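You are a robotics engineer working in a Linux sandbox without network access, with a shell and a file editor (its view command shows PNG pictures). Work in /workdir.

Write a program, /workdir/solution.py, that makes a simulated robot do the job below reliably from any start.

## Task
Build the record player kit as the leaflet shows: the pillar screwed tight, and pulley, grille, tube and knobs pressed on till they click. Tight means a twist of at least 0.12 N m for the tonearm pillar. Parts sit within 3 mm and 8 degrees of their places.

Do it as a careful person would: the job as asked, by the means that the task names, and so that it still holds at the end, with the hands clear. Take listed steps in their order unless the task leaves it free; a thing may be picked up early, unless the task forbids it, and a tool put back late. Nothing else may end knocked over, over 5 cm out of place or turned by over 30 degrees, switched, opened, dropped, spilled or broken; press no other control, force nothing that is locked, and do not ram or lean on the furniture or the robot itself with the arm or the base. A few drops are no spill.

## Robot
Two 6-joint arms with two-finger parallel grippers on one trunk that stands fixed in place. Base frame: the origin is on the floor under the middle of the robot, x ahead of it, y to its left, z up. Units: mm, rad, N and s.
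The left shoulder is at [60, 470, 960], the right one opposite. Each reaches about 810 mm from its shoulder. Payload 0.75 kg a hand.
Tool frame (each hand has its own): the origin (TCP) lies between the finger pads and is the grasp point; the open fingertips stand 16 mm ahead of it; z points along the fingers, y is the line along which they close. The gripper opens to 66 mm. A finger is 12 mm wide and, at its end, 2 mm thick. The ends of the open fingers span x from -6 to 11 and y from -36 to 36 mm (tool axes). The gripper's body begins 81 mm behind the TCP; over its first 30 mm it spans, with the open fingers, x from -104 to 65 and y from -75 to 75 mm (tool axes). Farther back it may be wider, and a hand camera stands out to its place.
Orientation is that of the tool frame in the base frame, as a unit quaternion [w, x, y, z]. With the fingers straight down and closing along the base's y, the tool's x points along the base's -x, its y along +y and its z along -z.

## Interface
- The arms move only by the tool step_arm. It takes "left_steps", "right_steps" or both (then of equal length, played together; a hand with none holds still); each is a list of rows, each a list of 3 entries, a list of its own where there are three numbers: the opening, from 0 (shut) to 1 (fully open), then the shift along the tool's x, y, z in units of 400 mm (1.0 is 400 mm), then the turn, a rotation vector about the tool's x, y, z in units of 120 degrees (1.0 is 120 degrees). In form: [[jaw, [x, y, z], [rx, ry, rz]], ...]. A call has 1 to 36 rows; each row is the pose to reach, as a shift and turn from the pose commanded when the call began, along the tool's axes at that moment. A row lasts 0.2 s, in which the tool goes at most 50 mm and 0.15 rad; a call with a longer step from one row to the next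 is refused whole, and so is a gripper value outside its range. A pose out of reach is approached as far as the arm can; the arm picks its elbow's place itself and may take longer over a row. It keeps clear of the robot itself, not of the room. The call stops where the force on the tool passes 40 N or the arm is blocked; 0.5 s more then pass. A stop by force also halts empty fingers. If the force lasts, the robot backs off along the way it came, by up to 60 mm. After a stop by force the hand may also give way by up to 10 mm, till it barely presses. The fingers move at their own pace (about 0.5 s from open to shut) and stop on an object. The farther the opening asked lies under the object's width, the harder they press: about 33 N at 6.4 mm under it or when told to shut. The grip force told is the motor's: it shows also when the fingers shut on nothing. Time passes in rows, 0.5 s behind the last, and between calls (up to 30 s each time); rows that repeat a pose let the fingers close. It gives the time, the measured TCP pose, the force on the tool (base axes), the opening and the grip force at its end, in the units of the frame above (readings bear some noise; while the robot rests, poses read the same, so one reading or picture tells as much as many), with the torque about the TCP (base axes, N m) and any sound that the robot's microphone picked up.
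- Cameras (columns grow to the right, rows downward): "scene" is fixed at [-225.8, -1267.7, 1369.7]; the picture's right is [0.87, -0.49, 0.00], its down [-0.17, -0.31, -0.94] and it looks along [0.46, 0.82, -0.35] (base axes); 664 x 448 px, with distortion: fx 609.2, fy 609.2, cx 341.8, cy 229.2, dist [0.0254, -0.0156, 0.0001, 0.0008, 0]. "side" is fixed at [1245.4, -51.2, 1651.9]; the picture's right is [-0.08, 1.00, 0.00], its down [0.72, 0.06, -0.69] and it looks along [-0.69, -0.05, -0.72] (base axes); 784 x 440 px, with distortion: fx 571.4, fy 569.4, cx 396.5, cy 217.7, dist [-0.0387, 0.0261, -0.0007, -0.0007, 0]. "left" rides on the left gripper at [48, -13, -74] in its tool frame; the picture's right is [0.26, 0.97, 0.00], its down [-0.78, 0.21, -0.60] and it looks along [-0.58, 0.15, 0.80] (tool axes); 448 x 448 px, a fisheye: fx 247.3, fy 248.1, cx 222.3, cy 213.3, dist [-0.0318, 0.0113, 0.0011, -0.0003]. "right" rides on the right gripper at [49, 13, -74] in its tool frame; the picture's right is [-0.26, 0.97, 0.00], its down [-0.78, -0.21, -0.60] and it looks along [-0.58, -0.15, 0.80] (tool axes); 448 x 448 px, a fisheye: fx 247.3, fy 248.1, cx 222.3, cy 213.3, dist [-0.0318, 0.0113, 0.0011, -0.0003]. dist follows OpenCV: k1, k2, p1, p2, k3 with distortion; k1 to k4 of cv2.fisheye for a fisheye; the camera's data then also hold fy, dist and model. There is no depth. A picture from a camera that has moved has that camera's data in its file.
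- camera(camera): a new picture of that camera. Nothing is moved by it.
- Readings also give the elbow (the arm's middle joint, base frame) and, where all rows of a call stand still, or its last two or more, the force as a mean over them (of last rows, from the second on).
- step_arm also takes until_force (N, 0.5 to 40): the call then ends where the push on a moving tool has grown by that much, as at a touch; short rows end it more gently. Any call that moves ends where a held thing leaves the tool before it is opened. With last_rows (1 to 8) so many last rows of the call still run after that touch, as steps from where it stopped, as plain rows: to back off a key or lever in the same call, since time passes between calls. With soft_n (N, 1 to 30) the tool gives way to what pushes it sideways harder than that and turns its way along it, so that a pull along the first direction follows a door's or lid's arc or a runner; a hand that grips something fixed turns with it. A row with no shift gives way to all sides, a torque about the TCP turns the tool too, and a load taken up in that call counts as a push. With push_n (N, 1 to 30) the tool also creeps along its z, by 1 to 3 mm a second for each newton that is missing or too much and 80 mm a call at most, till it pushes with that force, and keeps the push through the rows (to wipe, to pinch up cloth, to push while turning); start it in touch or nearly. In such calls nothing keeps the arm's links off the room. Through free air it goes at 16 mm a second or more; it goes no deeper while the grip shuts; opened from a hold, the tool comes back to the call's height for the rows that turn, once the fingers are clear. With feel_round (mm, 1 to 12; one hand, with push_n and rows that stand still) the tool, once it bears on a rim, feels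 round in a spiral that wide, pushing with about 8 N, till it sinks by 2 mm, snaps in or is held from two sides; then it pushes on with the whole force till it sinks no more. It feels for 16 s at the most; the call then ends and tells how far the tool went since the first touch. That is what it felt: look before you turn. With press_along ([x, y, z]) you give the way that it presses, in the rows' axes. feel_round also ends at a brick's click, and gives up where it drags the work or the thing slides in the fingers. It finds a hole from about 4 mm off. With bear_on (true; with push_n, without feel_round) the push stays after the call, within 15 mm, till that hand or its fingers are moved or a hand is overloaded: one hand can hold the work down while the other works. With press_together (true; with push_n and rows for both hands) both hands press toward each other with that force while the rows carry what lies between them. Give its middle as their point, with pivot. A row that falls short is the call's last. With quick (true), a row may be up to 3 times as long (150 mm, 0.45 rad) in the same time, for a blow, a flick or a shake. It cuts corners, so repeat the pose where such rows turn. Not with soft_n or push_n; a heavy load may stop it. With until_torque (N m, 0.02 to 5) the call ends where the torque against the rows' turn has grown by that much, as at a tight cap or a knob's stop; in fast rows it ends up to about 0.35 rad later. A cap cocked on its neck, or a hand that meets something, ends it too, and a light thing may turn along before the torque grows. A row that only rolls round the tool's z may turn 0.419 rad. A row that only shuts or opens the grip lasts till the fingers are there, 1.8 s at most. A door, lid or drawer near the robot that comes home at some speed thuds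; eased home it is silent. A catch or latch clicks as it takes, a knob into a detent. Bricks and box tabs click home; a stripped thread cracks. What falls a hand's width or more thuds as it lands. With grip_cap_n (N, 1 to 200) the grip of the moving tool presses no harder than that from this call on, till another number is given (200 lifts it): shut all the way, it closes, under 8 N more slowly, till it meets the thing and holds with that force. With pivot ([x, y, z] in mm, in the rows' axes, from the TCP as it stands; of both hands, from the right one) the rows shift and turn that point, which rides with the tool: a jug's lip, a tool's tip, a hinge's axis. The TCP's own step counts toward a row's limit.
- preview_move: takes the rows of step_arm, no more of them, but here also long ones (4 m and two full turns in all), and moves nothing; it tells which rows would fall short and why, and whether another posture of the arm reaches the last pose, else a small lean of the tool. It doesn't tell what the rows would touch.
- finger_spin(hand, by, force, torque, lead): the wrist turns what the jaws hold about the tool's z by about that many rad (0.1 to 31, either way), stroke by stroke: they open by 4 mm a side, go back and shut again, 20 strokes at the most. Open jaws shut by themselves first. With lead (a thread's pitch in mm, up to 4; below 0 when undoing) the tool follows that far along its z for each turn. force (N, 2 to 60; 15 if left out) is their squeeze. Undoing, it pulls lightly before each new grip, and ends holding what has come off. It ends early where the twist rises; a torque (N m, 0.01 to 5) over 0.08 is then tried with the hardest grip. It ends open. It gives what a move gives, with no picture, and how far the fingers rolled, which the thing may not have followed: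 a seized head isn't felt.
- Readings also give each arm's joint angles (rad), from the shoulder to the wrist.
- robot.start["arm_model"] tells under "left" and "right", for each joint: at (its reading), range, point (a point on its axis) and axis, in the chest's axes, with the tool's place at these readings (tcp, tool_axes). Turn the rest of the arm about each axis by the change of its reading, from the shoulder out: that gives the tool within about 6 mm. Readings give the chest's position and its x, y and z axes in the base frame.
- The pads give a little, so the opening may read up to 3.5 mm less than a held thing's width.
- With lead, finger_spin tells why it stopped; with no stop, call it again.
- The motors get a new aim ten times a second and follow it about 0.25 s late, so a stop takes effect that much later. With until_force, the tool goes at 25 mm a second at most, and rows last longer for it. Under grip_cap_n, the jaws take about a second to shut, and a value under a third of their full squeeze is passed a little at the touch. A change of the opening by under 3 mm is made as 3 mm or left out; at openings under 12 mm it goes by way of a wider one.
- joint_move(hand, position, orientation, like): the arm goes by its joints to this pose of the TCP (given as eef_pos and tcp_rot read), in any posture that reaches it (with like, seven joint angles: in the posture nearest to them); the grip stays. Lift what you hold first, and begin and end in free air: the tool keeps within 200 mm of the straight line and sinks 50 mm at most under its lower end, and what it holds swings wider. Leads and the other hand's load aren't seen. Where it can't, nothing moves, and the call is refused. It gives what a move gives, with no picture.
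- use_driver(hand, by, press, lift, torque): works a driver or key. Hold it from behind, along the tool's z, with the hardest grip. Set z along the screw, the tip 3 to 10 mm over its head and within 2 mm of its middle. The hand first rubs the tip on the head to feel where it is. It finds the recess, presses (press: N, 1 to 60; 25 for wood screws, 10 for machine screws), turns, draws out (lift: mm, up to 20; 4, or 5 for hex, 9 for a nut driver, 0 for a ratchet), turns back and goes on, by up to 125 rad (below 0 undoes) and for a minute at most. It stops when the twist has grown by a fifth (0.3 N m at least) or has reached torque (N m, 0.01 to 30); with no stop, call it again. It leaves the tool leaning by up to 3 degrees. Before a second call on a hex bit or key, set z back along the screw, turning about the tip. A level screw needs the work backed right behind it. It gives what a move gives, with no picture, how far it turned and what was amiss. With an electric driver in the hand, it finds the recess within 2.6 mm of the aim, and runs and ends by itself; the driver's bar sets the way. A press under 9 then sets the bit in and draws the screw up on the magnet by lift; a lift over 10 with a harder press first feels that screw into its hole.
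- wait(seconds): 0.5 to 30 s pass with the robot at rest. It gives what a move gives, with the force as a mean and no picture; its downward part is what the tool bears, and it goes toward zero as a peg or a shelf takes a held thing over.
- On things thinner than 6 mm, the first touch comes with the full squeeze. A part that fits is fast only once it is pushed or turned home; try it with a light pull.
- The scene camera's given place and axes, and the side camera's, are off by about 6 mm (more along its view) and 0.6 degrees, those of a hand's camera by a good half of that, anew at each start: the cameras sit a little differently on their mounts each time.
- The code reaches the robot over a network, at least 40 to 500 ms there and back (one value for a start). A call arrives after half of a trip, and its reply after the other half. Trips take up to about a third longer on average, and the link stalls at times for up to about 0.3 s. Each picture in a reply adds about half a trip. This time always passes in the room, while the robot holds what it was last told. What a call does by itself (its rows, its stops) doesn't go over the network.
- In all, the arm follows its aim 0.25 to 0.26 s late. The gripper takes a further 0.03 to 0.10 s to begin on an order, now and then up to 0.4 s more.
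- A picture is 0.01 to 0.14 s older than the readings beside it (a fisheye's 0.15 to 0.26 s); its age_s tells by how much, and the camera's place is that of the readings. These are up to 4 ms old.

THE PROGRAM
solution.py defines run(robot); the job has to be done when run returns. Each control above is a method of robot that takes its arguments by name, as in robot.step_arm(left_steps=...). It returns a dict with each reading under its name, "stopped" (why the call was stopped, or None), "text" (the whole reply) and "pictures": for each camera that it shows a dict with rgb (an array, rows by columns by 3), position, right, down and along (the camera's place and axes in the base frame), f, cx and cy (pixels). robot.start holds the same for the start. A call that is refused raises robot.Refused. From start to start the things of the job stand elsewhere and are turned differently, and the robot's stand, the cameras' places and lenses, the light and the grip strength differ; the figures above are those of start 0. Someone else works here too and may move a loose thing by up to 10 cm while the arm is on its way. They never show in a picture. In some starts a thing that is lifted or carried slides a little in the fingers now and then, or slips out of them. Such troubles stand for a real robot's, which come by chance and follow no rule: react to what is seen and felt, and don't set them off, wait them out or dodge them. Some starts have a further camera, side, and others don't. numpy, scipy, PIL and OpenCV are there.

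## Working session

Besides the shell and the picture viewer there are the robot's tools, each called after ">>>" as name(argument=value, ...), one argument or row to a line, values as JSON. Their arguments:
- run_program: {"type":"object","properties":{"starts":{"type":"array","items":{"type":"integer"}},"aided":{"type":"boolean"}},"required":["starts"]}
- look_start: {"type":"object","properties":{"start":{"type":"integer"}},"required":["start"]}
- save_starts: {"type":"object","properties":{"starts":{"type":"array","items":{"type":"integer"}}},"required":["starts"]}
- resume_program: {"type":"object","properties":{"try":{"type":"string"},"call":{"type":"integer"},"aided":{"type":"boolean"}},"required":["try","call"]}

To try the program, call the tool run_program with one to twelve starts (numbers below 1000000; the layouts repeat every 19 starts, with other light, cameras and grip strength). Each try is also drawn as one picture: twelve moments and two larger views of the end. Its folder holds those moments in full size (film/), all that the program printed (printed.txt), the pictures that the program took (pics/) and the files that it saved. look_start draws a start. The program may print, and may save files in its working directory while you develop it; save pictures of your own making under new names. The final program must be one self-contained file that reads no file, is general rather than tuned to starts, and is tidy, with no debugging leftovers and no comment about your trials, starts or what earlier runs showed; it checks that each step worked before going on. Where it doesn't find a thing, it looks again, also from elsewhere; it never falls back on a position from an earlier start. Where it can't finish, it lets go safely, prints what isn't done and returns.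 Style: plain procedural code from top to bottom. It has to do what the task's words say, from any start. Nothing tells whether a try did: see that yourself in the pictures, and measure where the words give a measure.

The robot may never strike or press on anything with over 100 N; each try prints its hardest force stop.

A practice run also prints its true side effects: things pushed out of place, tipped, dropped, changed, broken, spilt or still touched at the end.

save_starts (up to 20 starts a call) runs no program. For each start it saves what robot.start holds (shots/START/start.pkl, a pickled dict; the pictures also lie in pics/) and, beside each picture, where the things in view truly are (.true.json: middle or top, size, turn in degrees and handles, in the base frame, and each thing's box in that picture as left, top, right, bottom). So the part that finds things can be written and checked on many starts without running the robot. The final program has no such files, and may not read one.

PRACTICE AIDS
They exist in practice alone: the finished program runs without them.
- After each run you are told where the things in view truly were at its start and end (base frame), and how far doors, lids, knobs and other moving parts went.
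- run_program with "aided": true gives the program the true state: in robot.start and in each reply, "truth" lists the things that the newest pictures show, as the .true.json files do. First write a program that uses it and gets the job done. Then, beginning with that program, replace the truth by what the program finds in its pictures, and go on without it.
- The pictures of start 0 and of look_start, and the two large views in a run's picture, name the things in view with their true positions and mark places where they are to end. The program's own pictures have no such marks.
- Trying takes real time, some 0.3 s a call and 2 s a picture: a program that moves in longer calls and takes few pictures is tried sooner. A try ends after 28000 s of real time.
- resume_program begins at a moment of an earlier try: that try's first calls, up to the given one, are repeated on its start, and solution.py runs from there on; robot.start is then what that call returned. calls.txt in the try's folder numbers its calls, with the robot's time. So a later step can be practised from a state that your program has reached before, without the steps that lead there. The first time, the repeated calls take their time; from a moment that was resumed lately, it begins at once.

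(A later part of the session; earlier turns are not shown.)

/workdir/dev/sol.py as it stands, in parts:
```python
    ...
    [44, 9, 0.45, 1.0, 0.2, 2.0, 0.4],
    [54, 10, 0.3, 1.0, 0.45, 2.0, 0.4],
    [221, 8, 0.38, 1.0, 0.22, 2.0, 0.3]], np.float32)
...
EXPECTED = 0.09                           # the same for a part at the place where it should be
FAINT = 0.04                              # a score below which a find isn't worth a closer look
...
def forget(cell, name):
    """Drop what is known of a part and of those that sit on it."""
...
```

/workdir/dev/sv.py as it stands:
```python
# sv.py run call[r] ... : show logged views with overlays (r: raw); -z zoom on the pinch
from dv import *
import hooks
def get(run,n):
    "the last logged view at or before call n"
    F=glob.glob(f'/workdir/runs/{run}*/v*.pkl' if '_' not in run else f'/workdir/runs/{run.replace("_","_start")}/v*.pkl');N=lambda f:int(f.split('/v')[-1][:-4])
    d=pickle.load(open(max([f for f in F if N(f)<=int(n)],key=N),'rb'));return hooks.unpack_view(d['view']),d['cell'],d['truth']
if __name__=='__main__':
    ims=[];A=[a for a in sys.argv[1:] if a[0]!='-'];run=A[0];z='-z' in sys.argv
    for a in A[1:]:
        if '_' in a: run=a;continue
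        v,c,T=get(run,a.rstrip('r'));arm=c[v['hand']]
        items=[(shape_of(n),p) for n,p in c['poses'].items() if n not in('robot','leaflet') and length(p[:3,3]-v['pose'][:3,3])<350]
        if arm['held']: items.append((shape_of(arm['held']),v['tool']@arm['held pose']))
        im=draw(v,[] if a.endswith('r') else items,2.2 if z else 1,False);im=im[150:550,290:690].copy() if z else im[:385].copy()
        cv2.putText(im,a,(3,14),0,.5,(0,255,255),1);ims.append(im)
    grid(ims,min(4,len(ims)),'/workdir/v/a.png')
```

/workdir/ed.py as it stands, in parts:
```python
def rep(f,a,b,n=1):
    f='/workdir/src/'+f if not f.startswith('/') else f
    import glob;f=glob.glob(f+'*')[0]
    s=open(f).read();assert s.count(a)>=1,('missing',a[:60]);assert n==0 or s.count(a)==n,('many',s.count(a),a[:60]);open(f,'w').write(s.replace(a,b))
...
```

```bash
cd /workdir && cat src/70_handling.py
```

```text
# ---------------------------------------------------------------- keeping track of the work

def assembly(cell, without=None):
    """The shape of the plinth with the parts on it."""
    return join(SHAPES["plinth"], *[moved(shape_of(name), place) for name, place in cell["fitted"].items() if name != without])


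def forget(cell, name):
    """Drop what is known of a part and of those that sit on it."""
    if name in cell["poses"]:
        cell["last seen"][name] = middle(name, cell["poses"].pop(name))
    cell["fitted"].pop(name, None)
    cell["done"].discard(name)
    for other in [other for other in cell["fitted"] if KIT[other]["parent"] == name]:
        forget(cell, other)


def set_plinth(cell, pose):
    """Note where the plinth stands. Moved far, it is drawn near again, unless it bears the loose tonearm."""
    plinth = on_table(*pose[:2, 3], heading(pose[:3, 0]))
    if length((plinth - cell["poses"]["plinth"])[:3, 3]) > 30 and "tonearm" not in cell["fitted"]:
        cell["done"].discard("plinth")
    cell["poses"].update({name: plinth @ place for name, place in cell["fitted"].items()}, plinth=plinth)


def held_solids(arm):
    return placed(shape_of(arm["held"])["solids"], arm["tool"] @ arm["held pose"]) if arm["held"] else NO_SOLIDS


def track_plinth(cell, view):
    """The pose in which a view shows the plinth, which may have been moved, or None if it doesn't show it."""
    shape, blockers = assembly(cell), np.concatenate([held_solids(cell[view["hand"]]), SHAPES["robot"]["solids"]])
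    best, seen = LIKELY, None
    for guess in plinth_guesses(cell, view):
        pose = refine([view], shape, guess, stiffness([0.004, 0.004, 0.05], [10, 10, 2]), blockers, (14, 8, 5, 3, 2, 1.5))[0]
        score = agreement([view], shape, pose, blockers)
        if score > best:
            best, seen = 1.15 * score, pose
        if score > SURE:
            break
    if seen is not None:
        set_plinth(cell, seen)
    return seen


def locate_plinth(cell, hand):
    """Look for the plinth from one side after another."""
    for _ in range(4):
        side = level(cell["dice"].uniform(0, 2 * np.pi, 1)) + 2 * UP
        for view in look_over(cell, hand, ring_round(cell["poses"]["plinth"][:3, 3], 150), 1, side):
            if track_plinth(cell, view) is not None:
                return
    raise Setback("the plinth doesn't show")


def approach(cell, hand, tool):
    """Go to a place above a tool pose on the plinth and look. Gives that pose as this hand must take it."""
    arm, hold = cell[hand], inverse(cell["poses"]["plinth"]) @ tool
    arm["jaw"] = JAW_OPEN
    travel(cell, hand, joints_for(arm, offset(tool, STANDOFF * UP)))
    plinth = track_plinth(cell, look(cell, hand))
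    if plinth is None or length((plinth @ hold - tool)[:3, 3]) > 15:
        raise Setback("the plinth is not where it was")
    return plinth @ hold


# ---------------------------------------------------------------- sliding the plinth

PLINTH_DRAG = 11.0


def slide_plinth(cell, stands):
    """Draw the plinth through these poses by a web beside one of its empty holes."""
    hand, hold, width, stands = plan_slide(cell, stands)
    arm, poses = cell[hand], cell["poses"]
    tool = approach(cell, hand, poses["plinth"] @ hold)
    grasp(cell, hand, tool, "plinth", width, WEB_SPAN)
    hold = inverse(poses["plinth"]) @ arm["tool"]
    for start, end in zip(stands, stands[1:]):
        push = PLINTH_DRAG * unit(end[:3, 3] - start[:3, 3]) + 2 * UP
        if length(push - arm["push"]) > 2:
            set_push(cell, hand, push)
        if arm["width"] < width - 8 or not glide(cell, hand, end @ hold, 15):
            break
        set_plinth(cell, arm["tool"] @ inverse(hold))
    set_push(cell, hand, 0 * UP)
    set_jaw(cell, hand, arm["width"] + SPARE + 4)
    back_off(cell, hand, 70)
    locate_plinth(cell, hand)


# ---------------------------------------------------------------- handling parts

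CLOSE_UP = (12, 8, 5, 3, 2)    # how far from their expected places the edges of a near part are sought, in pixels
CHAMFER = 0.6                  # how far off the outline of a near part may seem for the light on its chamfers


def set_jaw(cell, hand, opening):
    cell[hand]["jaw"] = opening
    hold_still(cell, hand, 2)


def set_push(cell, hand, push):
    """Let the tool push with this force from where it is."""
    arm = cell[hand]
    arm["push"], arm["way"] = push, np.zeros(6)
    return play(cell, hand, np.linspace(arm["aim"], arm["joints"] + sag(arm, arm["joints"]), 3)[1:])


def grasp(cell, hand, tool, name, width, span, run_up=24):
    """Bring the tool to a pose along its fingers, and shut them on a thing that is from width to span wide."""
    arm = cell[hand]
    arm["jaw"] = span + SPARE
    glide(cell, hand, tool @ shift(0, 0, -run_up), afresh=True)
    steer(cell, hand, tool, PINCH, tool[:3, 2], 5, 4.5)
    set_jaw(cell, hand, 0)
    if not width - 4.5 < arm["width"] < span + 5.5:
        let_go(cell, hand)
        raise Setback(f"the fingers missed the {name}")


def back_off(cell, hand, distance):
    arm = cell[hand]
    glide(cell, hand, arm["tool"] @ shift(0, 0, -distance), 15)
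    if np.isinf(arm["drift"]):
        jump(cell, hand, arm["joints"])


def pick_up(cell, name, plan):
    """Look closely at a part and take it as planned."""
    hand, shape, expected = plan["hand"], shape_of(name), cell["poses"][name]
    arm = cell[hand]
    if np.isinf(plan["cost"]):
        (forget if name in cell["fitted"] else rake)(cell, name)
        raise Setback(f"the {name} couldn't be taken as it lay")
    arm["jaw"] = JAW_OPEN
    travel(cell, hand, joints_for(arm, plan["tool"] @ shift(0, 0, -STANDOFF)))
    view = look(cell, hand)
    others = near(obstacles(cell, (name, *TRAYS)), middle(name, expected), 120)
    seen = refine([view], shape, expected, gliding(name, expected, 0.008, 1.5), others, CLOSE_UP, CHAMFER)[0]
    threaded = name == "counterweight" and name in cell["fitted"] and seat_error(cell, name)[0] < 6
    forget(cell, name)
    if agreement([view], shape, seen, others) < EXPECTED / (1 + min(cell["searches"][name], 2)):
        raise Setback(f"the {name} is not where it was")
    hull = transform(inverse(plan["hold"]), shape["hull"]) - FINGERTIP
    run_up = min(12 - hull[np.abs(hull[:, 0]) < 20, 2].min(initial=-12), STANDOFF - 5)
    grasp(cell, hand, seen @ inverse(expected) @ plan["tool"], name, plan["width"], plan["span"], run_up)
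    arm["held"], arm["held pose"], arm["grip"] = name, inverse(plan["hold"]), plan["width"]
    cell["searches"][name] = cell["pressed"][name] = 0
    if threaded:
        glide(cell, hand, offset(arm["tool"], 32 * seat_of(cell, name)[:3, 2]), 6)
    glide(cell, hand, offset(arm["tool"], (35 + radius_of(name) / 2) * UP), 12, afresh=True)
    if name == "platter":    # it swings square to the fingers
        sight_held(cell, look(cell, hand), np.inf)


def rake(cell, name):
    """Draw a part toward a free place, with the shut fingers hooked over it as far as they reach."""
    pose, nail = cell["poses"][name], np.array([8.5, 0, FINGERTIP[2]])
    centre, hull = middle(name, pose), transform(pose, shape_of(name)["hull"])
    hand = nearest_hand(cell, centre)
    arm, way = cell[hand], (free_place(cell, (hand,), name) - centre) * [1, 1, 0]
    bearing, height = heading(centre - arm["shoulder"][:3, 3]), hull[:, 2].max() - centre[2]
    forget(cell, name)
    behind, leans = np.reshape(np.meshgrid(np.arange(0, ((centre - hull) @ unit(way)).max() + 7, 1.5), np.arange(0, 1.1, 0.02)), (2, -1))
    tools = tool_pose(centre + (height - 3) * UP - np.outer(behind, unit(way)), bearing, leans) @ shift(*-nail)
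    good = within_limits(joints_for(arm, tools) + [0, 0, 0, 0, 0.12, 0]) & (clearance(obstacles(cell), tools, hand_points(0), 3) > 0)
    if not good.any() or length(way) < 60:
        return
    best = np.where(good, behind - 10 * leans, -np.inf).argmax()
    arm["jaw"] = cell["searches"][name] = 0
    travel(cell, hand, joints_for(arm, offset(tools[best], STANDOFF * UP)))
    glide(cell, hand, offset(tools[best], 15 * UP), afresh=True)
    steer(cell, hand, offset(tools[best], -height * UP), nail, -UP, 3, 3)
    glide(cell, hand, tool_pose(transform(arm["tool"], nail) + 50 * unit(way), bearing, 0.8 * leans[best]) @ shift(*-nail), 5)
    glide(cell, hand, offset(arm["tool"], STANDOFF * UP), afresh=True)


def let_go(cell, hand):
    arm = cell[hand]
    arm["held"], arm["jaw"] = None, arm["width"] + SPARE + 1
    hold_still(cell, hand, 2)
    back_off(cell, hand, STANDOFF)


def sight_held(cell, view, leeway=0.2):
    """Correct where the held part lies in the hand, in which it may have slipped. Its distance hardly shows,
    and the tilt of a short part shows only from its side. The plan for the part holds as long as it hasn't
    turned by more than some leeway."""
    arm = cell[view["hand"]]
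    shape, pose = shape_of(arm["held"]), arm["held pose"]
    pinch, sight = shift(*-PINCH) @ pose, unit(PINCH - arm["mount"][:3, 3])
    lever = np.kron(np.eye(2), pinch[:3, :3])
    lever[3:, :3] = np.cross(pinch[:3, 3], pinch[:3, :3].T).T
    broadside = length(np.cross(sight, pose[:3, 2]))
    swing = 0.01 + 0.1 * broadside ** 4 + 0.03 * (radius_of(arm["held"]) > 28)
    trust = lever.T @ stiffness([0.004, swing, 0.004], [1.5, 0.4, 1.5]) @ lever
    slips = [HERE, *turn("y", [-0.5, -0.22, 0.22, 0.5]), *shift([-5, 5, 0, 0], 0, [0, 0, -5, 5])]
    fits = [refine([view], shape, view["tool"] @ shift(*PINCH) @ slip @ pinch, trust, NO_SOLIDS, CLOSE_UP, CHAMFER)[0] for slip in slips]
    scores = [agreement([view], shape, fit) + 0.12 * (slip is HERE) + 0.15 * (slip[2, 2] == 1) for fit, slip in zip(fits, slips)]
    seen = inverse(view["tool"]) @ fits[np.argmax(scores)]
    slid = transform(seen @ inverse(pose), PINCH) - PINCH
    deeper, credible = slid @ sight, 1 + 2 * length(np.cross(slid, sight))
    arm["held pose"] = offset(seen, (np.clip(deeper, -credible, credible) - deeper) * sight)
    if length(to_twist(inverse(pose) @ arm["held pose"])[:3]) > leeway:
        raise Setback(f"the {arm['held']} has turned in the fingers")


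def put_down(cell, hand, pose):
    """Lay the held part on the table."""
    arm = cell[hand]
    name = arm["held"]
    travel(cell, hand, joints_for(arm, offset(pose @ inverse(arm["held pose"]), 40 * UP)))
    sight_held(cell, look(cell, hand))
    tool = pose @ inverse(arm["held pose"])
    glide(cell, hand, offset(tool, 20 * UP), 14, afresh=True)
    steer(cell, hand, offset(tool, -4 * UP), PINCH, -UP, 3.5, 2.5)
    let_go(cell, hand)
    cell["poses"][name] = pose


def put_aside(cell, hand, place):
    """Lay the held part at a place on the table, at rest if its hold allows that. It has to be looked for then."""
    arm = cell[hand]
    name, arm["grip"] = arm["held"], arm["width"]
    resting = (staging_poses(name, place)[:, None] @ spins_of(name)).reshape(-1, 4, 4)
    as_held = set_down(name, turn("z", spaced(-np.pi, np.pi, 0.3)) @ arm["tool"] @ arm["held pose"], place, TABLE)
    poses = np.vstack([as_held, resting])
    costs = awkwardness(cell, hand, offset(poses @ inverse(arm["held pose"]), 3 * UP), np.array([arm["grip"]]), ())
    costs[:len(as_held)] += 3
    put_down(cell, hand, poses[costs.argmin()])
    forget(cell, name)


def peek(cell, hand, tool, spot):
    """Look at a spot on the plinth past the fingers and the held part, from as near to a tool pose as may be,
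    and from elsewhere if the plinth doesn't show. Gives the view and the plinth's pose in it."""
    arm, tried = cell[hand], []
    trial = dict(arm["open view"], joints=arm["joints"], width=arm["width"])
    place_view(arm, trial)
    held = held_solids(arm)
    tools = offset(tool, (np.arange(0, 250, 12)[:, None, None] * level(np.arange(16) * np.pi / 8)).reshape(-1, 3))
    for station in [*tools[within_limits(joints_for(arm, tools)) & (clearance(obstacles(cell), tools, carried_points(arm), 12) > 10)], tool]:
        points = transform(trial["tool"] @ inverse(station), ring_round(spot, 14))
        in_view = sample(trial["free"], project(trial, points)).all() and not hidden(held, trial["pose"][:3, 3], points).any()
        if (in_view or station is tool) and len(tried) < 3 and all(length((station - other)[:3, 3]) > 70 for other in tried):
            tried.append(station)
            travel(cell, hand, joints_for(arm, station))
            view = look(cell, hand)
            plinth = track_plinth(cell, view)
            if plinth is not None:
                return view, plinth
    raise Setback("the plinth doesn't show")


# ---------------------------------------------------------------- fitting parts

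SWINGING = {"tonearm", "counterweight", "cartridge"}
SNUG = 0.17     # N m as read: a little more than the wrist's own friction
TIGHT = 0.26    # that friction and the twist that is asked for


def lead_in(cell, hand, goal, axis):
    """Edge the held part toward its goal, and feel round for the way in where it bears on a rim. Tells whether it went in."""
    arm, kit = cell[hand], KIT[cell[hand]["held"]]
    depth, point, tool = kit["depth"], arm["held pose"][:3, 3], goal @ inverse(arm["held pose"])
    short = depth - 5.5 + steer(cell, hand, offset(tool, (5.5 - depth) * axis), point, axis, 1.8, 2.5)
    sunk = 0.0
    if short > depth - 4.8:
        if short > depth + 7 or axis[2] > -0.5:    # the hand has met something, or the loose tonearm would follow
            return False
        hold_still(cell, hand, 2, push_n=4, feel_round=4, press_along=(axis @ arm["read"][:3, :3]).tolist())
        jump(cell, hand, arm["joints"])
        miss = goal[:3, 3] - transform(arm["tool"], point)
        sunk = short - miss @ axis
        if short - sunk > depth - (4 if sunk < 2 else 1.5) or length(np.cross(miss, axis)) > 8:
            return False
    beyond = 0 if kit["parent"] == "tonearm" else 3
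    short = steer(cell, hand, offset(arm["tool"], (short - sunk + beyond) * axis), point, axis, 3.5, 5) - beyond
    return axis[2] < -0.5 or short < 6


def pressing_costs(cell, hand, name, opening, beside=0.0):
    """Tool poses that set the fingertips on top of a part, at its middle or beside it, and their costs.
    Close to its trunk the robot doesn't press hard."""
    body = placed(shape_of(name)["solids"], cell["poses"][name])[-1 if name == "tube" else 0]
    spot = body["frame"][:3, 3] + body["frame"][:3, 2] * np.sign(body["frame"][2, 2]) * body["half"][2] + beside
    bearings, leans, spins = np.reshape(np.meshgrid(spaced(0, 2 * np.pi, 0.3), np.arange(0, 0.9, 0.12), np.arange(4) * np.pi / 2), (3, -1))
    tools = tool_pose(spot, bearings, leans, spins) @ shift(*-FINGERTIP)
    return tools, (awkwardness(cell, hand, tools, np.array([opening]), (name,)) + joints_for(cell[hand], tools)[:, 1] + 3 * leans ** 2
                   + opening * np.abs(tools[:, 2, 1]) / 2 + 3 * np.abs(tools[:, :2, 0] @ body["frame"][:2, 2])
                   - clearance(SHAPES["robot"]["solids"], offset(tools, -25 * UP), hand_points(opening), 30) / 12
                   + (crossing_cost(cell, hand) if name == "cartridge" else 0))


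def touch(cell, hand, tool, opening):
    """Lower the fingertips onto a part on the plinth."""
    tool = approach(cell, hand, tool)
    set_jaw(cell, hand, opening)
    glide(cell, hand, offset(tool, 15 * UP), afresh=True)
    steer(cell, hand, offset(tool, -10 * UP), FINGERTIP, -UP, 3.5, 4)


def hold_down(cell, hand, tool):
    """Let the other hand bear on the tonearm's hub, so that this one can press at a tool pose without tipping the tonearm."""
    helper = OTHER[hand]
    tools, costs = pressing_costs(cell, helper, "tonearm", 0)
    busy = np.concatenate([placed(SHAPES["hand"]["solids"], offset(tool, rise * UP)) for rise in (0, 50)])
    touch(cell, helper, tools[(costs + (50 - clearance(busy, tools, hand_points(JAW_OPEN), 50)) ** 2 / 300).argmin()], 0)
    set_push(cell, helper, -20 * UP)
    cell["poses"]["hand"], cell[helper]["parked"] = cell[helper]["tool"], True


def ease_off(cell):
    """Lift each hand that presses on something."""
    cell["poses"].pop("hand", None)
    for hand in sorted(HANDS, key=lambda hand: cell[hand]["parked"]):
        arm = cell[hand]
        if arm["push"].any():
            set_push(cell, hand, 0 * UP)
            if np.isinf(arm["drift"]):
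                jump(cell, hand, arm["joints"])
            set_jaw(cell, hand, 1.5 * arm["width"])
            glide(cell, hand, offset(arm["tool"], STANDOFF * UP), 15)
            arm["parked"] = False


def press(cell, name):
    """Press with the fingertips on a part that stands in its seat, harder and harder till it clicks or the force
    is at its limit. A bush that stays cocked is pressed at one side after another."""
    tries = cell["pressed"][name]
    beside = 8 * level(2.1 * tries) * (name == "bush" and 2 < tries < 6)
    opening = 0 if KIT[name]["click"] or beside.any() else min(1.1 * shape_of(name)["solids"]["half"][0, 0], 24)
    hands = [hand for hand in HANDS if not cell[hand]["push"].any()]
    tools, costs = map(np.array, zip(*[pressing_costs(cell, hand, name, opening, beside) for hand in hands]))
    side, best = np.unravel_index(costs.argmin(), costs.shape)
    hand, arm, tool = hands[side], cell[hands[side]], tools[side, best]
    if name == "cartridge" and len(hands) == 2:
        hold_down(cell, hand, tool)
    cell["at work"], lowest = name, transform(tool, FINGERTIP)[2] - seat_error(cell, name)[1] - 6
    if name == "tube":    # its top is round, so it is pushed by its sides
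        tool, lowest = approach(cell, hand, offset(tool, -24 * UP)), lowest - 32
        grasp(cell, hand, tool, name, 20, 20, 34)
    else:
        touch(cell, hand, tool, opening)
    force, start = 8, transform(arm["tool"], FINGERTIP)
    for _ in range(14 if KIT[name]["click"] or name == "bush" else 7):
        force += 4 * (arm["load"] < 31)
        going, tip = set_push(cell, hand, -force * UP), transform(arm["tool"], FINGERTIP)
        if not going or cell["fast"][name] or tip[2] < lowest or length((tip - start)[:2]) > 9:
            break
    cell["failed"].append(tool)
    ease_off(cell)


def nudge(cell, name, way):
    """Take a part where it sits on the tonearm, and shift it a little way."""
    plan = plan_pick(cell, name)
    hand = plan["hand"]
    if np.isinf(plan["cost"]) or plan["span"] > plan["width"]:
        raise Setback(f"the {name} is out of reach")
    tool = approach(cell, hand, plan["tool"])
    grasp(cell, hand, tool, name, plan["width"], plan["span"])
    steer(cell, hand, offset(cell[hand]["tool"], way + dot((tool - cell[hand]["tool"])[:3, 3], unit(way)) * unit(way)), PINCH, unit(way), 2, 5)
    let_go(cell, hand)


def roll(cell, hand, angle):
    """Turn the tool about its fingers. Gives the twist that it then meets."""
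    arm = cell[hand]
    play(cell, hand, np.linspace(arm["aim"], arm["aim"] + angle * np.eye(6)[5], int(abs(angle) / 0.4) + 2)[1:])
    return arm["twist"]


def screw_tight(cell, name):
    """Take a part that stands in its threaded hole from straight above, and turn it stroke by stroke till it
    has resisted twice. A stroke slows down where the twist rises, and ends before slipping fingers can wander."""
    grip, width = KIT[name]["grips"][0]
    tool = tool_pose((seat_of(cell, name) @ grip)[:3, 3] + 3 * UP)
    hand = nearest_hand(cell, tool[:3, 3])
    arm, resisted = cell[hand], 0
    tool = approach(cell, hand, tool @ turn("z", -2.6 - joints_for(arm, tool)[5]))
    for _ in range(7):
        grasp(cell, hand, tool, name, width, width, 34)
        start, twists = transform(arm["tool"], PINCH * UP), [0]
        while resisted < 2 and arm["joints"][5] < 2.1 and len(twists) < 20 and length(transform(arm["tool"], PINCH * UP) - start) < 4:
            twists.append(roll(cell, hand, 0.06 if max(twists[-3:]) > SNUG else 0.4))
            resisted += twists[-1] > TIGHT
        if resisted >= 2:
            break
        set_jaw(cell, hand, width + 2 * SPARE)
        roll(cell, hand, -2.8 - arm["joints"][5])
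    cell["fast"][name] = resisted >= 2
    let_go(cell, hand)


def set_fitted(cell, name, place):
    """Note a part's pose on the plinth. What sits on the tonearm swings with it."""
    for other in cell["fitted"]:
        if KIT[other]["parent"] == name == "tonearm":
            cell["fitted"][other] = place @ inverse(cell["fitted"][name]) @ cell["fitted"][other]
    cell["fitted"][name] = place
    set_plinth(cell, cell["poses"]["plinth"])


def sight_seat(cell, view, plinth):
    """Where a view shows the held part's seat, given where it shows the plinth. The tonearm swings, so it is fitted anew."""
    arm = cell[view["hand"]]
    kit = KIT[arm["held"]]
    parent = plinth @ cell["fitted"].get(kit["parent"], HERE)
    if kit["parent"] == "tonearm":
        parent = refine([view], SHAPES["tonearm"], parent, stiffness([0.002, 0.01, 0.04], [1, 1, 0.2]), held_solids(arm), CLOSE_UP)[0]
        set_fitted(cell, "tonearm", inverse(plinth) @ parent)
    return parent @ kit["seat"]


def put_in(cell, hand, pose):
    """Lead the held part into its seat, trying round it if need be, and let go."""
    arm = cell[hand]
    name = cell["at work"] = arm["held"]
    cell["fast"][name] = False
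    kit, seat = KIT[name], seat_of(cell, name)
    spin = inverse(seat) @ pose
    far, close = shift(0, 0, kit["depth"] + np.array([28, 11])) @ spin
    view, plinth = peek(cell, hand, seat @ far @ inverse(arm["held pose"]), seat[:3, 3])
    if length((seat_of(cell, name) - seat)[:3, 3]) > 15:
        raise Setback("the plinth is not where it was")
    sight_held(cell, view)
    if name in KNOBS and not cell["failed"] and bore_shown([view], view["tool"] @ flipped(name, arm["held pose"]), NO_SOLIDS) > 0.05:
        raise Setback(f"the {name} is upside down")
    seat = sight_seat(cell, view, plinth)
    travel(cell, hand, joints_for(arm, seat @ far @ inverse(arm["held pose"])))
    for attempt in range({"tonearm": 2, "counterweight": 1, "cartridge": 2}.get(name, 4)):
        glide(cell, hand, seat @ close @ inverse(arm["held pose"]), 14, afresh=True)
        view = look(cell, hand)
        sight_held(cell, view)
        plinth = refine([view], assembly(cell), plinth, stiffness(0.002, 0.6), held_solids(arm))[0]
        seat = sight_seat(cell, view, plinth)
        if lead_in(cell, hand, seat @ shift(*1.2 * np.sqrt(attempt) * level(2.4 * attempt)) @ spin, -seat[:3, 2]):
            let_go(cell, hand)
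            set_plinth(cell, plinth)
            set_fitted(cell, name, inverse(plinth) @ seat @ turn("z", heading(spin[:3, 0])))
            return
        glide(cell, hand, seat @ far @ inverse(arm["held pose"]), 14, afresh=True)
    raise Setback(f"the {name} doesn't go in")


def inspect(cell, name):
    """Look at a part on the plinth from several sides and note its pose, or forget it if the part isn't there."""
    shape, poses, views = shape_of(name), cell["poses"], []
    centre = middle(name, poses[name])
    for view in look_over(cell, active_hand(cell, centre), ring_round(centre, radius_of(name)), 3, ring_round(UP, 1)):
        plinth = track_plinth(cell, view)
        if plinth is not None:
            views.append(dict(view, pose=inverse(plinth) @ view["pose"]))
    if not views:
        raise Setback("the plinth is not where it was")
    others, outward = assembly(cell, name)["solids"], (inverse(poses["plinth"]) @ seat_of(cell, name))[:3, 2]
    place = offset(cell["fitted"][name], -seat_error(cell, name)[1] * outward)
    guesses = [offset(place, proud * outward) for proud in np.arange(0, KIT[name]["depth"] + 3, 4)]
    if name == "tonearm":    # it may be tipped on its rest, or swung away
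        guesses += list(place @ shift(0, -90, 0) @ turn("x", [0.05, 0.1, 0.15]) @ shift(0, 90, 0))
        guesses.append(max(place @ turn("z", spaced(0, 2 * np.pi, 0.02)), key=lambda swung: agreement(views, shape, swung, others)))
    fits = [refine(views, shape, guess, stiffness(0.04, 2), others, slack=0.3)[0] for guess in guesses]
    scores = [agreement(views, shape, fit, others) for fit in fits]
    set_fitted(cell, name, fits[np.argmax(scores)])
    cell["unchecked"].discard(name)
    if max(scores) < EXPECTED:
        forget(cell, name)


def swing_error(cell):
    """The way by which the tonearm, with its play in the rest, has swung the cartridge off its place."""
    return (middle("cartridge", cell["fitted"]["cartridge"])[0] - REST_SLOT[0, 3]) * cell["poses"]["plinth"][:3, 0]


def seat_error(cell, name):
    """How far a part lies beside its seat and stands out of it, and how much it leans."""
    pose = inverse(seat_of(cell, name)) @ cell["poses"][name]
    miss = middle(name, pose) - middle(name, HERE)
    return length(miss[:2]), miss[2], np.arccos(min(abs(pose[2, 2]) if KIT[name]["reversible"] else pose[2, 2], 1))
```

```bash
cd /workdir && cat dev/t32.py; cat dev/tail_a.py; cat dev/hooks.py; cat ed.py
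```

```text
from dv import *
import hooks,re
from sv import get
np.set_printoptions(precision=2);name=sys.argv[1]
for d in sorted(glob.glob('../runs/045_start*')+glob.glob('../runs/050_start*')):
    run=d.split('/')[-1].replace('start','')
    for l in open(d+'/log.txt'):
        m=re.match(r'  #(\d+) inspect %s (\S+)'%name,l)
        if m:
            C=[]
            for k in (0,3,6):
                v,c,T=get(run,int(m[1])-k)
                if name not in c['poses']: continue
                import sol;sol.track_plinth(c,v);sk=shape_of(name)['skin'];sk=sk[sk['finish']==shape_of(name)['solids'][0]['finish']];P=c['poses'][name]
                eye=transform(inverse(P),v['pose'][:3,3]);sk=sk[dot(unit(eye-sk['point']),sk['out'])>.3];px=project(v,transform(P,sk['point']))
                C.append(sample(v['rgb'],px)[sample(v['free'],px)>0])
            C=np.vstack(C).astype(np.float32);h=cv2.cvtColor(C[None],cv2.COLOR_RGB2HSV)[0]
            print(run,m[2],'like %.2f'%likeness(C,sk['finish'][0]).mean(),'h',np.percentile(h[:,0],[15,50,85]).round(),'s',np.percentile(h[:,1],[15,50,85]).round(2),'v',np.percentile(h[:,2],[15,50,85]).round(2));break


def run(robot, real=run):
    import sys,traceback;sys.path.insert(0,'/workdir/dev');import hooks
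    G=globals();hooks.wrap(robot,G);cell=hooks.resume(robot,G);hooks.spies(G);G['PATIENCE']=18
    try:
        if cell is None: return real(robot)
        exec(open('/workdir/dev/pre.py').read())
        build(cell)
    except Exception:
        print('CRASH',traceback.format_exc())
import pickle,numpy as np,time,os,glob,json
np.set_printoptions(precision=1,suppress=True,linewidth=220)
def print(*a):
    open('log.txt','a').write(' '.join(map(str,a))+'\n')
def pv(v):
    m=float(v['rgb'].max());return dict(v,rgb=(v['rgb']*(255/m)+.5).astype(np.uint8),scale=m/255)
def pack(cell,views=True):
    c={k:v for k,v in cell.items() if k not in('robot',)};c['reply']={'clock':cell['reply'].get('clock')}
    c['views']=[v.get('file') or pv(v) for v in cell['views']] if views else []
    for h in('left','right'):
        c[h]=dict(c[h])
        if 'open view' in c[h]: c[h]['open view']={k:v for k,v in c[h]['open view'].items() if k!='rgb'}
    return c
def unpack_view(v):
    if isinstance(v,str): v=dict(pickle.load(open(v,'rb'))['view'],file=v)
    v['rgb']=v['rgb'].astype(np.float32)*np.float32(v['scale']);return v
def load(f):
    c=pickle.load(open(f,'rb'));c['views']=[unpack_view(v) for v in c['views']];return c
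IDX='/workdir/dev/index.txt'
def key(c): return [*c['left']['read'][:3,3],*c['right']['read'][:3,3]]
S={'n':0,'truth':{},'t0':time.time()}
def checkpoint(cell,label):
    f=os.path.abspath('ck%d.pkl'%S['arm_n']);pickle.dump(pack(cell),open(f,'wb'))
    open(IDX,'a').write(json.dumps([f,S['arm_n'],key(cell)])+'\n');print('== %s: call %d, clock %.0f, cpu %.0f, real %.0f'%(label,S['arm_n'],cell['reply']['clock'],time.process_time(),time.time()-S['t0']))
def resume(robot,G):
    st=robot.start
    if st['clock']<1: return None
    k=np.r_[st['left_eef_pos'],st['right_eef_pos']];I=[json.loads(l) for l in open(IDX)];I=[i for i in I if os.path.exists(i[0])][::-1]
    f,n,kk=min(I,key=lambda i:round(np.abs(k-i[2]).sum(),1));print('resume',f,n,np.abs(k-kk).max().round(1));S['n']=S['arm_n']=n
    cell=load(f);cell['robot']=robot;cell.setdefault('fitted',{});cell.setdefault('at work',None);cell.setdefault('failed',[]);cell.setdefault('amiss',{});cell.setdefault('fast',{n:True for n in cell['fitted']})
    if '/dev/cell' in f: cell['poses']=pickle.load(open(f.replace('/cell','/found'),'rb'))
    for h in('left','right'): cell[h].setdefault('drift',9)
    for v in cell['views']: G['place_view'](cell[v['hand']],v)
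    G['note_readings'](cell,st);return cell
def wrap(robot,G):
    for m in('step_arm','joint_move','camera','finger_spin','wait','preview_move','use_driver'):
        def mk(m,f):
            def g(**k):
                S['n']+=1;r=f(**k)
                if m not in('camera','preview_move'): S['arm_n']=S['n']
                if m=='camera': S['truth']={**S['truth'],**{t['name']:t for t in r.get('truth',[])}}
                extra={a:b for a,b in r.items() if a not in('text','clock','pictures','truth') and not a.startswith(('left','right','chest','stops so')) and b}
                if extra or m=='finger_spin' or 'push_n' in k: print('  #%d'%S['n'],' | '.join(l for l in r['text'].split('\n') if not l.startswith(('left','right','chest','clock','stops so'))).replace('; the commanded pose is now the measured one','').replace('it sank and bears again, or is held from two sides','SANK').replace('tool went since the first touch','went').replace('stopped in row','row'))
                return r
            return g
        setattr(robot,m,mk(m,getattr(robot,m)))
    look=G['look']
    def look2(cell,hand):
        v=look(cell,hand);f=os.path.abspath('v%d.pkl'%S['n']);c=pack(cell,False);c.pop('sightings');c.pop('truth',0)
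        pickle.dump({'view':pv(v),'cell':c,'truth':S['truth']},open(f,'wb'));v['file']=f;return v
    G['look']=look2
def spy(G,name,fmt):
    f=G[name]
    def g(*a,**k):
        r=f(*a,**k);s=fmt(r,*a,**k)
        if s: print('  #%d %s %s'%(S['n'],name,s))
        return r
    G[name]=g
TN={'speaker':'small speaker','tonearm':'tonearm','motor':'small motor','tube':'amplifier tube'}
def truth_of(T,n):
    r=[t for t in T if (t['name']==TN[n] if n in TN else n.split()[0] in t['name'])];return r[-1] if r and 'knob' not in n else None
def true_miss(G,n):
    T=list(S['truth'].values());t,p=truth_of(T,n),truth_of(T,'plinth')
    if t and p: return 'TRUE %s tilt %s'%(G['transform'](G['inverse'](G['on_table'](*p['centre'][:2],np.radians(p['yaw']))),np.array(t['centre'])),t.get('tilt'))
def true_off(G,c,n):
    T=list(S['truth'].values());t,p=truth_of(T,n),truth_of(T,'plinth')
    if n not in c['poses']: return 'NOT FOUND true %s'%(t and [t['centre'],t.get('tilt')])
    m=G['middle'](n,c['poses'][n]);tilt=np.degrees(np.arccos(c['poses'][n][2,2].clip(-1,1)))
    return 'at %s t%.0f'%(m.round(),tilt)+(' true off %s t%s'%((t['centre']-m).round(),t.get('tilt')) if t else '')
def spies(G):
    G['print']=print
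    tw=lambda p:G['to_twist'](p)*[57.3,57.3,57.3,1,1,1];tr=G['transform'];inv=G['inverse']
    ag=G['agreement'];A=[]
    def ag2(*a,**k):
        r=ag(*a,**k);A.append(r);del A[:-12];return r
    G['agreement']=ag2
    spy(G,'grasp',lambda r,c,h,g,*a:'seen %.2f miss %s width %s'%(A[-1] if A else 0,tr(inv(g)@c[h]['tool'],G['PINCH'])-G['PINCH'],c[h]['width']))
    spy(G,'plan_pick',lambda r,c,n:'%s %s w%d/%d pitch %.0f lean %.0f cost %.1f %s'%(n,r['hand'],r['width'],r['span'],np.degrees(np.arccos(-r['hold'][2,2].clip(-1,1))),np.degrees(np.arccos(-r['tool'][2,2].clip(-1,1))),r['cost'],true_off(G,c,n)))
    spy(G,'plan_put',lambda r,c,h,s:'%s lean %.0f'%('seat' if r[1] else 'stop %s'%r[0][:2,3].round(),np.degrees(np.arccos(-(r[0]@inv(c[h]['held pose']))[2,2].clip(-1,1)))))
    spy(G,'plan_slide',lambda r,c,s:'%s %s -> %s (goal %s)'%(r[0]+' web %s lean %.0f'%(r[1][:2,3].round(),np.degrees(np.arccos(-r[1][2,2].clip(-1,1)))),r[3][0,:2,3],r[3][-1,:2,3],s[-1,:2,3]))
    spy(G,'locate_plinth',lambda r,c,h:'%s yaw %.1f'%(c['poses']['plinth'][:2,3],np.degrees(G['heading'](c['poses']['plinth'][:3,0]))))
    spy(G,'candidates',lambda r,c,n,v:'%s %s'%(n,[round(float(x[0]),2) for x in r[:3]]) if not r or r[0][0]<.3 else '');spy(G,'rake',lambda r,c,n:n)
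    spy(G,'examine',lambda r,c,n,*a:'%s %.2f'%(n,r[0])+(' ends %.2f %.2f'%tuple(A[-2:]) if n in('hub','pillar') else ''))
    spy(G,'spot',lambda r,c,n,v,l:n+' '+true_off(G,c,n))
    spy(G,'put_aside',lambda r,*a:'ok')
    spy(G,'inspect',lambda r,c,n:'%s %.2f at %s err %s %s'%(n,max(A[-len(np.arange(0,G['KIT'][n]['depth']+3,4)):]),G['middle'](n,c['fitted'][n]),np.array(G['seat_error'](c,n))*[1,1,57.3],true_miss(G,n)) if n in c['fitted'] else '%s NOT SEEN %s'%(n,true_miss(G,n)))
    spy(G,'track_plinth',lambda r,*a:'NONE' if r is None else '')
    f=G['sight_held']
    def sh(c,v,*k,**kk):
        a=c[v['hand']];p=a["held pose"];f(c,v,*k,**kk);print('  #%d held %.2f moved %s w %s tilt %.0f/%s'%(S['n'],ag([v],G['shape_of'](a['held']),v['tool']@a['held pose']),tw(G['shift'](*-G['PINCH'])@a['held pose']@inv(p)@G['shift'](*G['PINCH']))[[1,3,5]],a['width'],np.degrees(np.arccos(min(1,(a['tool']@a['held pose'])[2,2]))),(truth_of(S['truth'].values(),a['held']) or {}).get('tilt')))
    G['sight_held']=sh
    li=G['lead_in'];st=G['steer'];eo=G['ease_off']
    def li2(c,h,goal,axis):
        S['goal']=goal;S['k']=0
        try: return li(c,h,goal,axis)
        finally: S['goal']=None
    def st2(c,h,goal,point,axis,*a):
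        r=st(c,h,goal,point,axis,*a)
        if S.get('goal') is not None:
            print(('entry','left')[S['k']],tr(c[h]['tool'],point)-S['goal'][:3,3]+(1-S['k'])*G['KIT'][c[h]['held']]['depth']*axis,c['reply'][h+'_ft_force']);S['k']=1
        return r
    def eo2(c):
        for h in('left','right'):
            if c[h]['push'].any() and not c[h]['parked']: print('pressed',-c[h]['push'][2],h[0],tr(inv(c['poses'].get(c['at work'],np.eye(4)))@c[h]['tool'],G['FINGERTIP']),c['reply'][h+'_ft_force'])
        eo(c)
    G['lead_in'],G['steer'],G['ease_off']=li2,st2,eo2
    spy(G,'screw_tight',lambda r,c,n:'tight %s'%c['fast'][n]);spy(G,'nudge',lambda r,c,n,w:'%s %s'%(n,w))
    eh=G['empty_hands']
    def eh2(c):
        eh(c)
        if S.get('ck')!=S['arm_n'] and not c['views']: S['ck']=S['arm_n'];checkpoint(c,next((s for s in G['STEPS'] if s not in c['done']),'end'))
        if os.path.exists('STOP') or os.path.exists('/workdir/dev/STOP'): G['PATIENCE']=0;raise G['Setback']('dev stop')
    G['empty_hands']=eh2
    pl=G['play']
    def play(c,h,aims,**k):
        a=c[h];a0,j0=a['aim'],a['joints'];r=pl(c,h,aims,**k)
        open('trace.txt','a').write('#%d %s n%d daim %s dq %s lead %s F %s w %s\n'%(S['n'],h[0],len(aims),(a['aim']-a0)*1e3,(a['joints']-j0)*1e3,(a['aim']-a['joints']-G['sag'](a,a['joints']))*1e3,c['reply'][h+'_ft_force'],a['width']))
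        R=c['reply'];open('raw.txt','a').write(json.dumps([S['n'],h,a['held'],list(a['aim']),list(a['joints']),R[h+'_joint angles'],R[h+'_ft_force'],R[h+'_torque'],list(a['push'])])+'\n')
        return r
    G['play']=play
def rep(f,a,b,n=1):
    f='/workdir/src/'+f if not f.startswith('/') else f
    import glob;f=glob.glob(f+'*')[0]
    s=open(f).read();assert s.count(a)>=1,('missing',a[:60]);assert n==0 or s.count(a)==n,('many',s.count(a),a[:60]);open(f,'w').write(s.replace(a,b))
def fn(name,new):
    """replace top-level def by name in any src file"""
    import glob,re
    for f in sorted(glob.glob('/workdir/src/*.py')):
        s=open(f).read();m=re.search(r'^def '+name+r'\(.*?(?=\n\n\n|\Z)',s,re.S|re.M)
        if m:
            t=s[:m.start()]+new.strip('\n')+s[m.end():] if new.strip() else s[:m.start()-3]+s[m.end():]
            open(f,'w').write(t.rstrip('\n')+'\n');return
    raise KeyError(name)
```

```bash
cd /workdir && cp -r src src_051 && python3 - <<'E'
from ed import *
rep('20','[54, 10, 0.3, 1.0, 0.45, 2.0, 0.4]','[48, 12, 0.3, 1.0, 0.38, 2.0, 0.4]')
rep('70','''    if max(scores) < EXPECTED:
        forget(cell, name)''','''    if max(scores) < (FAINT if cell["fast"][name] else EXPECTED):
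        forget(cell, name)''')
E
grep -n "YELLOW" src/*; grep -n "def likeness" -A16 src/30_vision.py; ./build.sh dev/tail_a.py; cd dev; export OMP_NUM_THREADS=1; python3 t32.py adapter; grep -h "inspect pillar" ../runs/0{45,50}_*/log.txt | cut -c1-120; df -h /workdir | tail -1
```

```text
src/20_shapes.py:5:SKY, PAPER, GREY, METAL, STEEL, DARK, CREAM, RED, ORANGE, BRASS, YELLOW, BLUE, GLASS = range(13)
src/25_kit.py:48:    "adapter": ring(YELLOW, 19, 4.1, 11, 1.6),
64:def likeness(colours, finish, glare=1.0):
65-    """How well colours suit a finish, from 0 to 1."""
66-    if not colours.size:
67-        return np.zeros(colours.shape[:-1])
68-    hsv = cv2.cvtColor(np.maximum(colours, 0).reshape(1, -1, 3), cv2.COLOR_RGB2HSV).reshape(colours.shape)
69-    hue, saturation, value = np.moveaxis(hsv, -1, 0)
70-    saturation = saturation * np.minimum(value / 0.3, 1)
71-    own_hue, spread, pale, vivid, dim, bright, credit = np.moveaxis(LOOKS[finish], -1, 0)
72-    toward, aside = saturation * np.cos(np.radians(hue - own_hue)), saturation * np.sin(np.radians(hue - own_hue))
73-    misses = ((np.abs(aside) - 0.025) / (0.03 + np.radians(spread) * np.abs(toward)) - 0.5,
74-              np.maximum((pale - toward) / (0.04 + 0.4 * np.abs(pale)), (toward - vivid) / (0.04 + 0.4 * vivid)),
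75-              np.maximum(dim - value, value - bright) / 0.1)
76-    white = np.clip((colours.min(-1) - 0.56) / 0.06, 0, 1)
77-    return np.maximum(np.prod([np.clip(1 - miss, 0, 1) for miss in misses], 0), glare * credit * white)
78-
79-
80-def hidden(solids, eye, points):
045_7602 0.48 like 0.94 h [41. 46. 49.] s [0.54 0.68 0.79] v [0.46 0.77 0.9 ]
045_7604 0.43 like 0.99 h [41. 43. 46.] s [0.61 0.68 0.78] v [0.55 0.88 1.  ]
045_7606 0.51 like 0.97 h [44. 46. 51.] s [0.42 0.67 0.79] v [0.46 0.74 0.91]
045_7607 0.47 like 0.79 h [45. 52. 61.] s [0.21 0.61 0.8 ] v [0.43 0.74 0.9 ]
045_7609 0.43 like 0.63 h [46. 63. 74.] s [0.27 0.41 0.74] v [0.51 0.67 0.74]
045_7610 0.35 like 0.77 h [ 41.  45. 102.] s [0.01 0.63 0.75] v [0.41 0.69 0.79]
045_7611 0.47 like 0.91 h [42. 47. 49.] s [0.42 0.7  0.79] v [0.44 0.81 0.99]
045_7613 0.33 like 0.95 h [39. 41. 45.] s [0.52 0.74 0.78] v [0.52 0.96 1.01]
045_7615 0.54 like 0.97 h [44. 46. 49.] s [0.43 0.69 0.8 ] v [0.46 0.82 0.88]
045_7618 0.35 like 0.81 h [42. 46. 57.] s [0.22 0.68 0.81] v [0.42 0.78 0.87]
050_11400 0.38 like 0.71 h [46. 60. 75.] s [0.12 0.43 0.73] v [0.44 0.69 0.74]
050_11403 0.46 like 0.87 h [43. 46. 50.] s [0.5  0.66 0.84] v [0.35 0.77 0.83]
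050_11406 0.48 like 0.89 h [42. 46. 60.] s [0.48 0.74 0.81] v [0.38 0.74 0.9 ]
050_11407 0.56 like 0.99 h [44. 45. 51.] s [0.51 0.68 0.77] v [0.68 0.79 0.85]
050_11408 NOT like 0.61 h [35. 36. 45.] s [0.43 0.75 0.82] v [0.25 0.87 0.98]
050_11412 0.23 like 0.79 h [32. 43. 54.] s [0.58 0.65 0.82] v [0.38 0.89 1.06]
050_11414 0.60 like 0.97 h [45. 46. 47.] s [0.62 0.75 0.8 ] v [0.54 0.83 0.88]
050_11417 0.49 like 0.87 h [45. 48. 55.] s [0.25 0.66 0.77] v [0.47 0.74 0.89]
050_11418 0.44 like 0.77 h [45. 50. 61.] s [0.18 0.56 0.79] v [0.48 0.74 0.78]
  #863 inspect pillar 0.13 at [54.9 62.3 26.2] err [0.3 2.9 0.6] TRUE [56.2 61.1 27. ] tilt 0
  #1002 inspect pillar 0.14 at [55.1 62.2 23.3] err [0.3 0.1 0.5] TRUE [55.2 62.1 24. ] tilt 0
  #958 inspect pillar 0.15 at [55.4 62.1 25.9] err [0.4 2.6 0.4] TRUE [54.7 62.5 27. ] tilt 0
  #1074 inspect pillar 0.10 at [55.5 62.2 23.6] err [0.5 0.4 0.7] TRUE [54.7 62.5 24. ] tilt 0
  #777 inspect pillar 0.11 at [54.8 62.2 25.6] err [0.3 2.4 1. ] TRUE [55.  61.3 27. ] tilt 0
  #894 inspect pillar 0.14 at [54.8 61.9 23.2] err [ 0.2 -0.1  0.4] TRUE [56.  61.6 24. ] tilt 0
  #887 inspect pillar 0.13 at [55.4 62.  26. ] err [0.4 2.7 0.7] TRUE [55. 62. 27.] tilt 0
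  #1025 inspect pillar 0.13 at [55.4 62.  23. ] err [ 0.4 -0.2  0.7] TRUE [55. 62. 24.] tilt 0
  #786 inspect pillar 0.15 at [55.  62.1 26.2] err [0.1 3.  0.6] TRUE [55.3 61.9 27. ] tilt 0
  #903 inspect pillar 0.12 at [54.9 62.1 23.2] err [ 0.1 -0.   0.7] TRUE [55.3 61.9 24. ] tilt 0
  #1007 inspect pillar 0.16 at [55.3 62.2 26.2] err [0.4 3.  0.5] TRUE [55.4 62.1 27. ] tilt 0
  #1130 inspect pillar 0.13 at [55.6 62.5 23.3] err [0.8 0.  0.6] TRUE [55.4 62.1 24. ] tilt 0
  #725 inspect pillar 0.16 at [55.1 62.  25.9] err [0.1 2.7 0. ] TRUE [56.1 62.  27. ] tilt 0
  #847 inspect pillar 0.12 at [55.  61.9 23.1] err [ 0.1 -0.1  0.5] TRUE [55.1 62.  24. ] tilt 0
  #742 inspect pillar 0.14 at [55.2 62.1 26.1] err [0.2 2.9 0.6] TRUE [54.2 62.1 27. ] tilt 0
  #863 inspect pillar 0.14 at [55.2 62.2 23.1] err [ 0.3 -0.2  0.7] TRUE [55.2 62.1 24. ] tilt 0
  #789 inspect pillar 0.13 at [54.9 61.9 25.8] err [0.1 2.6 0.2] TRUE [55. 62. 27.] tilt 0
  #909 inspect pillar 0.13 at [54.8 62.2 23. ] err [ 0.2 -0.3  0.4] TRUE [55. 62. 24.] tilt 0
  #812 inspect pillar 0.16 at [55.1 62.1 26.3] err [0.2 3.  0.2] TRUE [55.2 61.7 27. ] tilt 0
  #931 inspect pillar 0.15 at [55.1 62.  23.1] err [ 0.1 -0.1  0.9] TRUE [55.2 61.7 24. ] tilt 0
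  #1101 inspect pillar 0.10 at [55.3 62.3 25.5] err [0.5 2.3 0.9] TRUE [54.9 62.  27. ] tilt 0
  #1206 inspect pillar 0.10 at [55.1 62.8 24.6] err [0.8 1.3 2.1] TRUE [54.9 62.  25. ] tilt 0
  #1262 inspect pillar 0.13 at [55.6 62.2 22.8] err [ 0.7 -0.5  0.8] TRUE [54.9 62.  24. ] tilt 0
  #813 inspect pillar 0.13 at [55.1 62.1 25.9] err [0.1 2.6 0.2] TRUE [55. 62. 27.] tilt 0
  #932 inspect pillar 0.12 at [55.2 62.1 23.1] err [ 0.2 -0.2  0.6] TRUE [53.9 62.  24. ] tilt 0
  #1007 inspect pillar 0.17 at [55.3 62.1 25.6] err [0.3 2.4 0.1] TRUE [54.7 62.3 27. ] tilt 0
  #1123 inspect pillar 0.12 at [55.1 62.2 23.2] err [ 0.2 -0.1  1. ] TRUE [54.7 62.3 24. ] tilt 0
  #1106 inspect pillar 0.14 at [55.1 62.2 26.3] err [0.2 3.  0.3] TRUE [55.2 61.9 27. ] tilt 0
  #1224 inspect pillar 0.12 at [55.1 62.2 23.7] err [0.2 0.5 0.4] TRUE [55.  60.9 24. ] tilt 0
  #806 inspect pillar 0.17 at [55.2 62.  26.1] err [0.2 2.8 0.9] TRUE [55.9 61.  27. ] tilt 0
  #925 inspect pillar 0.12 at [55.2 62.1 23.4] err [0.2 0.1 0.6] TRUE [54.9 61.  24. ] tilt 0
  #834 inspect pillar 0.14 at [55.  62.1 26.1] err [0.1 2.9 0.7] TRUE [56. 62. 27.] tilt 0
  #954 inspect pillar 0.15 at [55.1 62.1 23.1] err [ 0.1 -0.1  0.4] TRUE [55. 61. 24.] tilt 0
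  #837 inspect pillar 0.15 at [55.1 62.1 25.9] err [0.2 2.6 1. ] TRUE [54.1 62.1 27. ] tilt 0
  #955 inspect pillar 0.12 at [55.4 62.2 23.4] err [0.5 0.1 0.5] TRUE [55.1 62.  24. ] tilt 0
  #794 inspect pillar 0.12 at [54.9 62.  26.1] err [0.1 2.8 0.9] TRUE [55.5 62.3 27. ] tilt 0
  #912 inspect pillar 0.12 at [55.2 61.9 23.4] err [0.3 0.2 0.6] TRUE [55.3 62.2 24. ] tilt 0
  #955 inspect pillar 0.14 at [55.  61.8 25.8] err [0.2 2.6 0.2] TRUE [54.4 61.7 27. ] tilt 0
  #1073 inspect pillar 0.12 at [55.  61.7 23.4] err [0.3 0.2 0.5] TRUE [54.2 62.6 24. ] tilt 0
/dev/vda        252G   14G   68G  17% /
```

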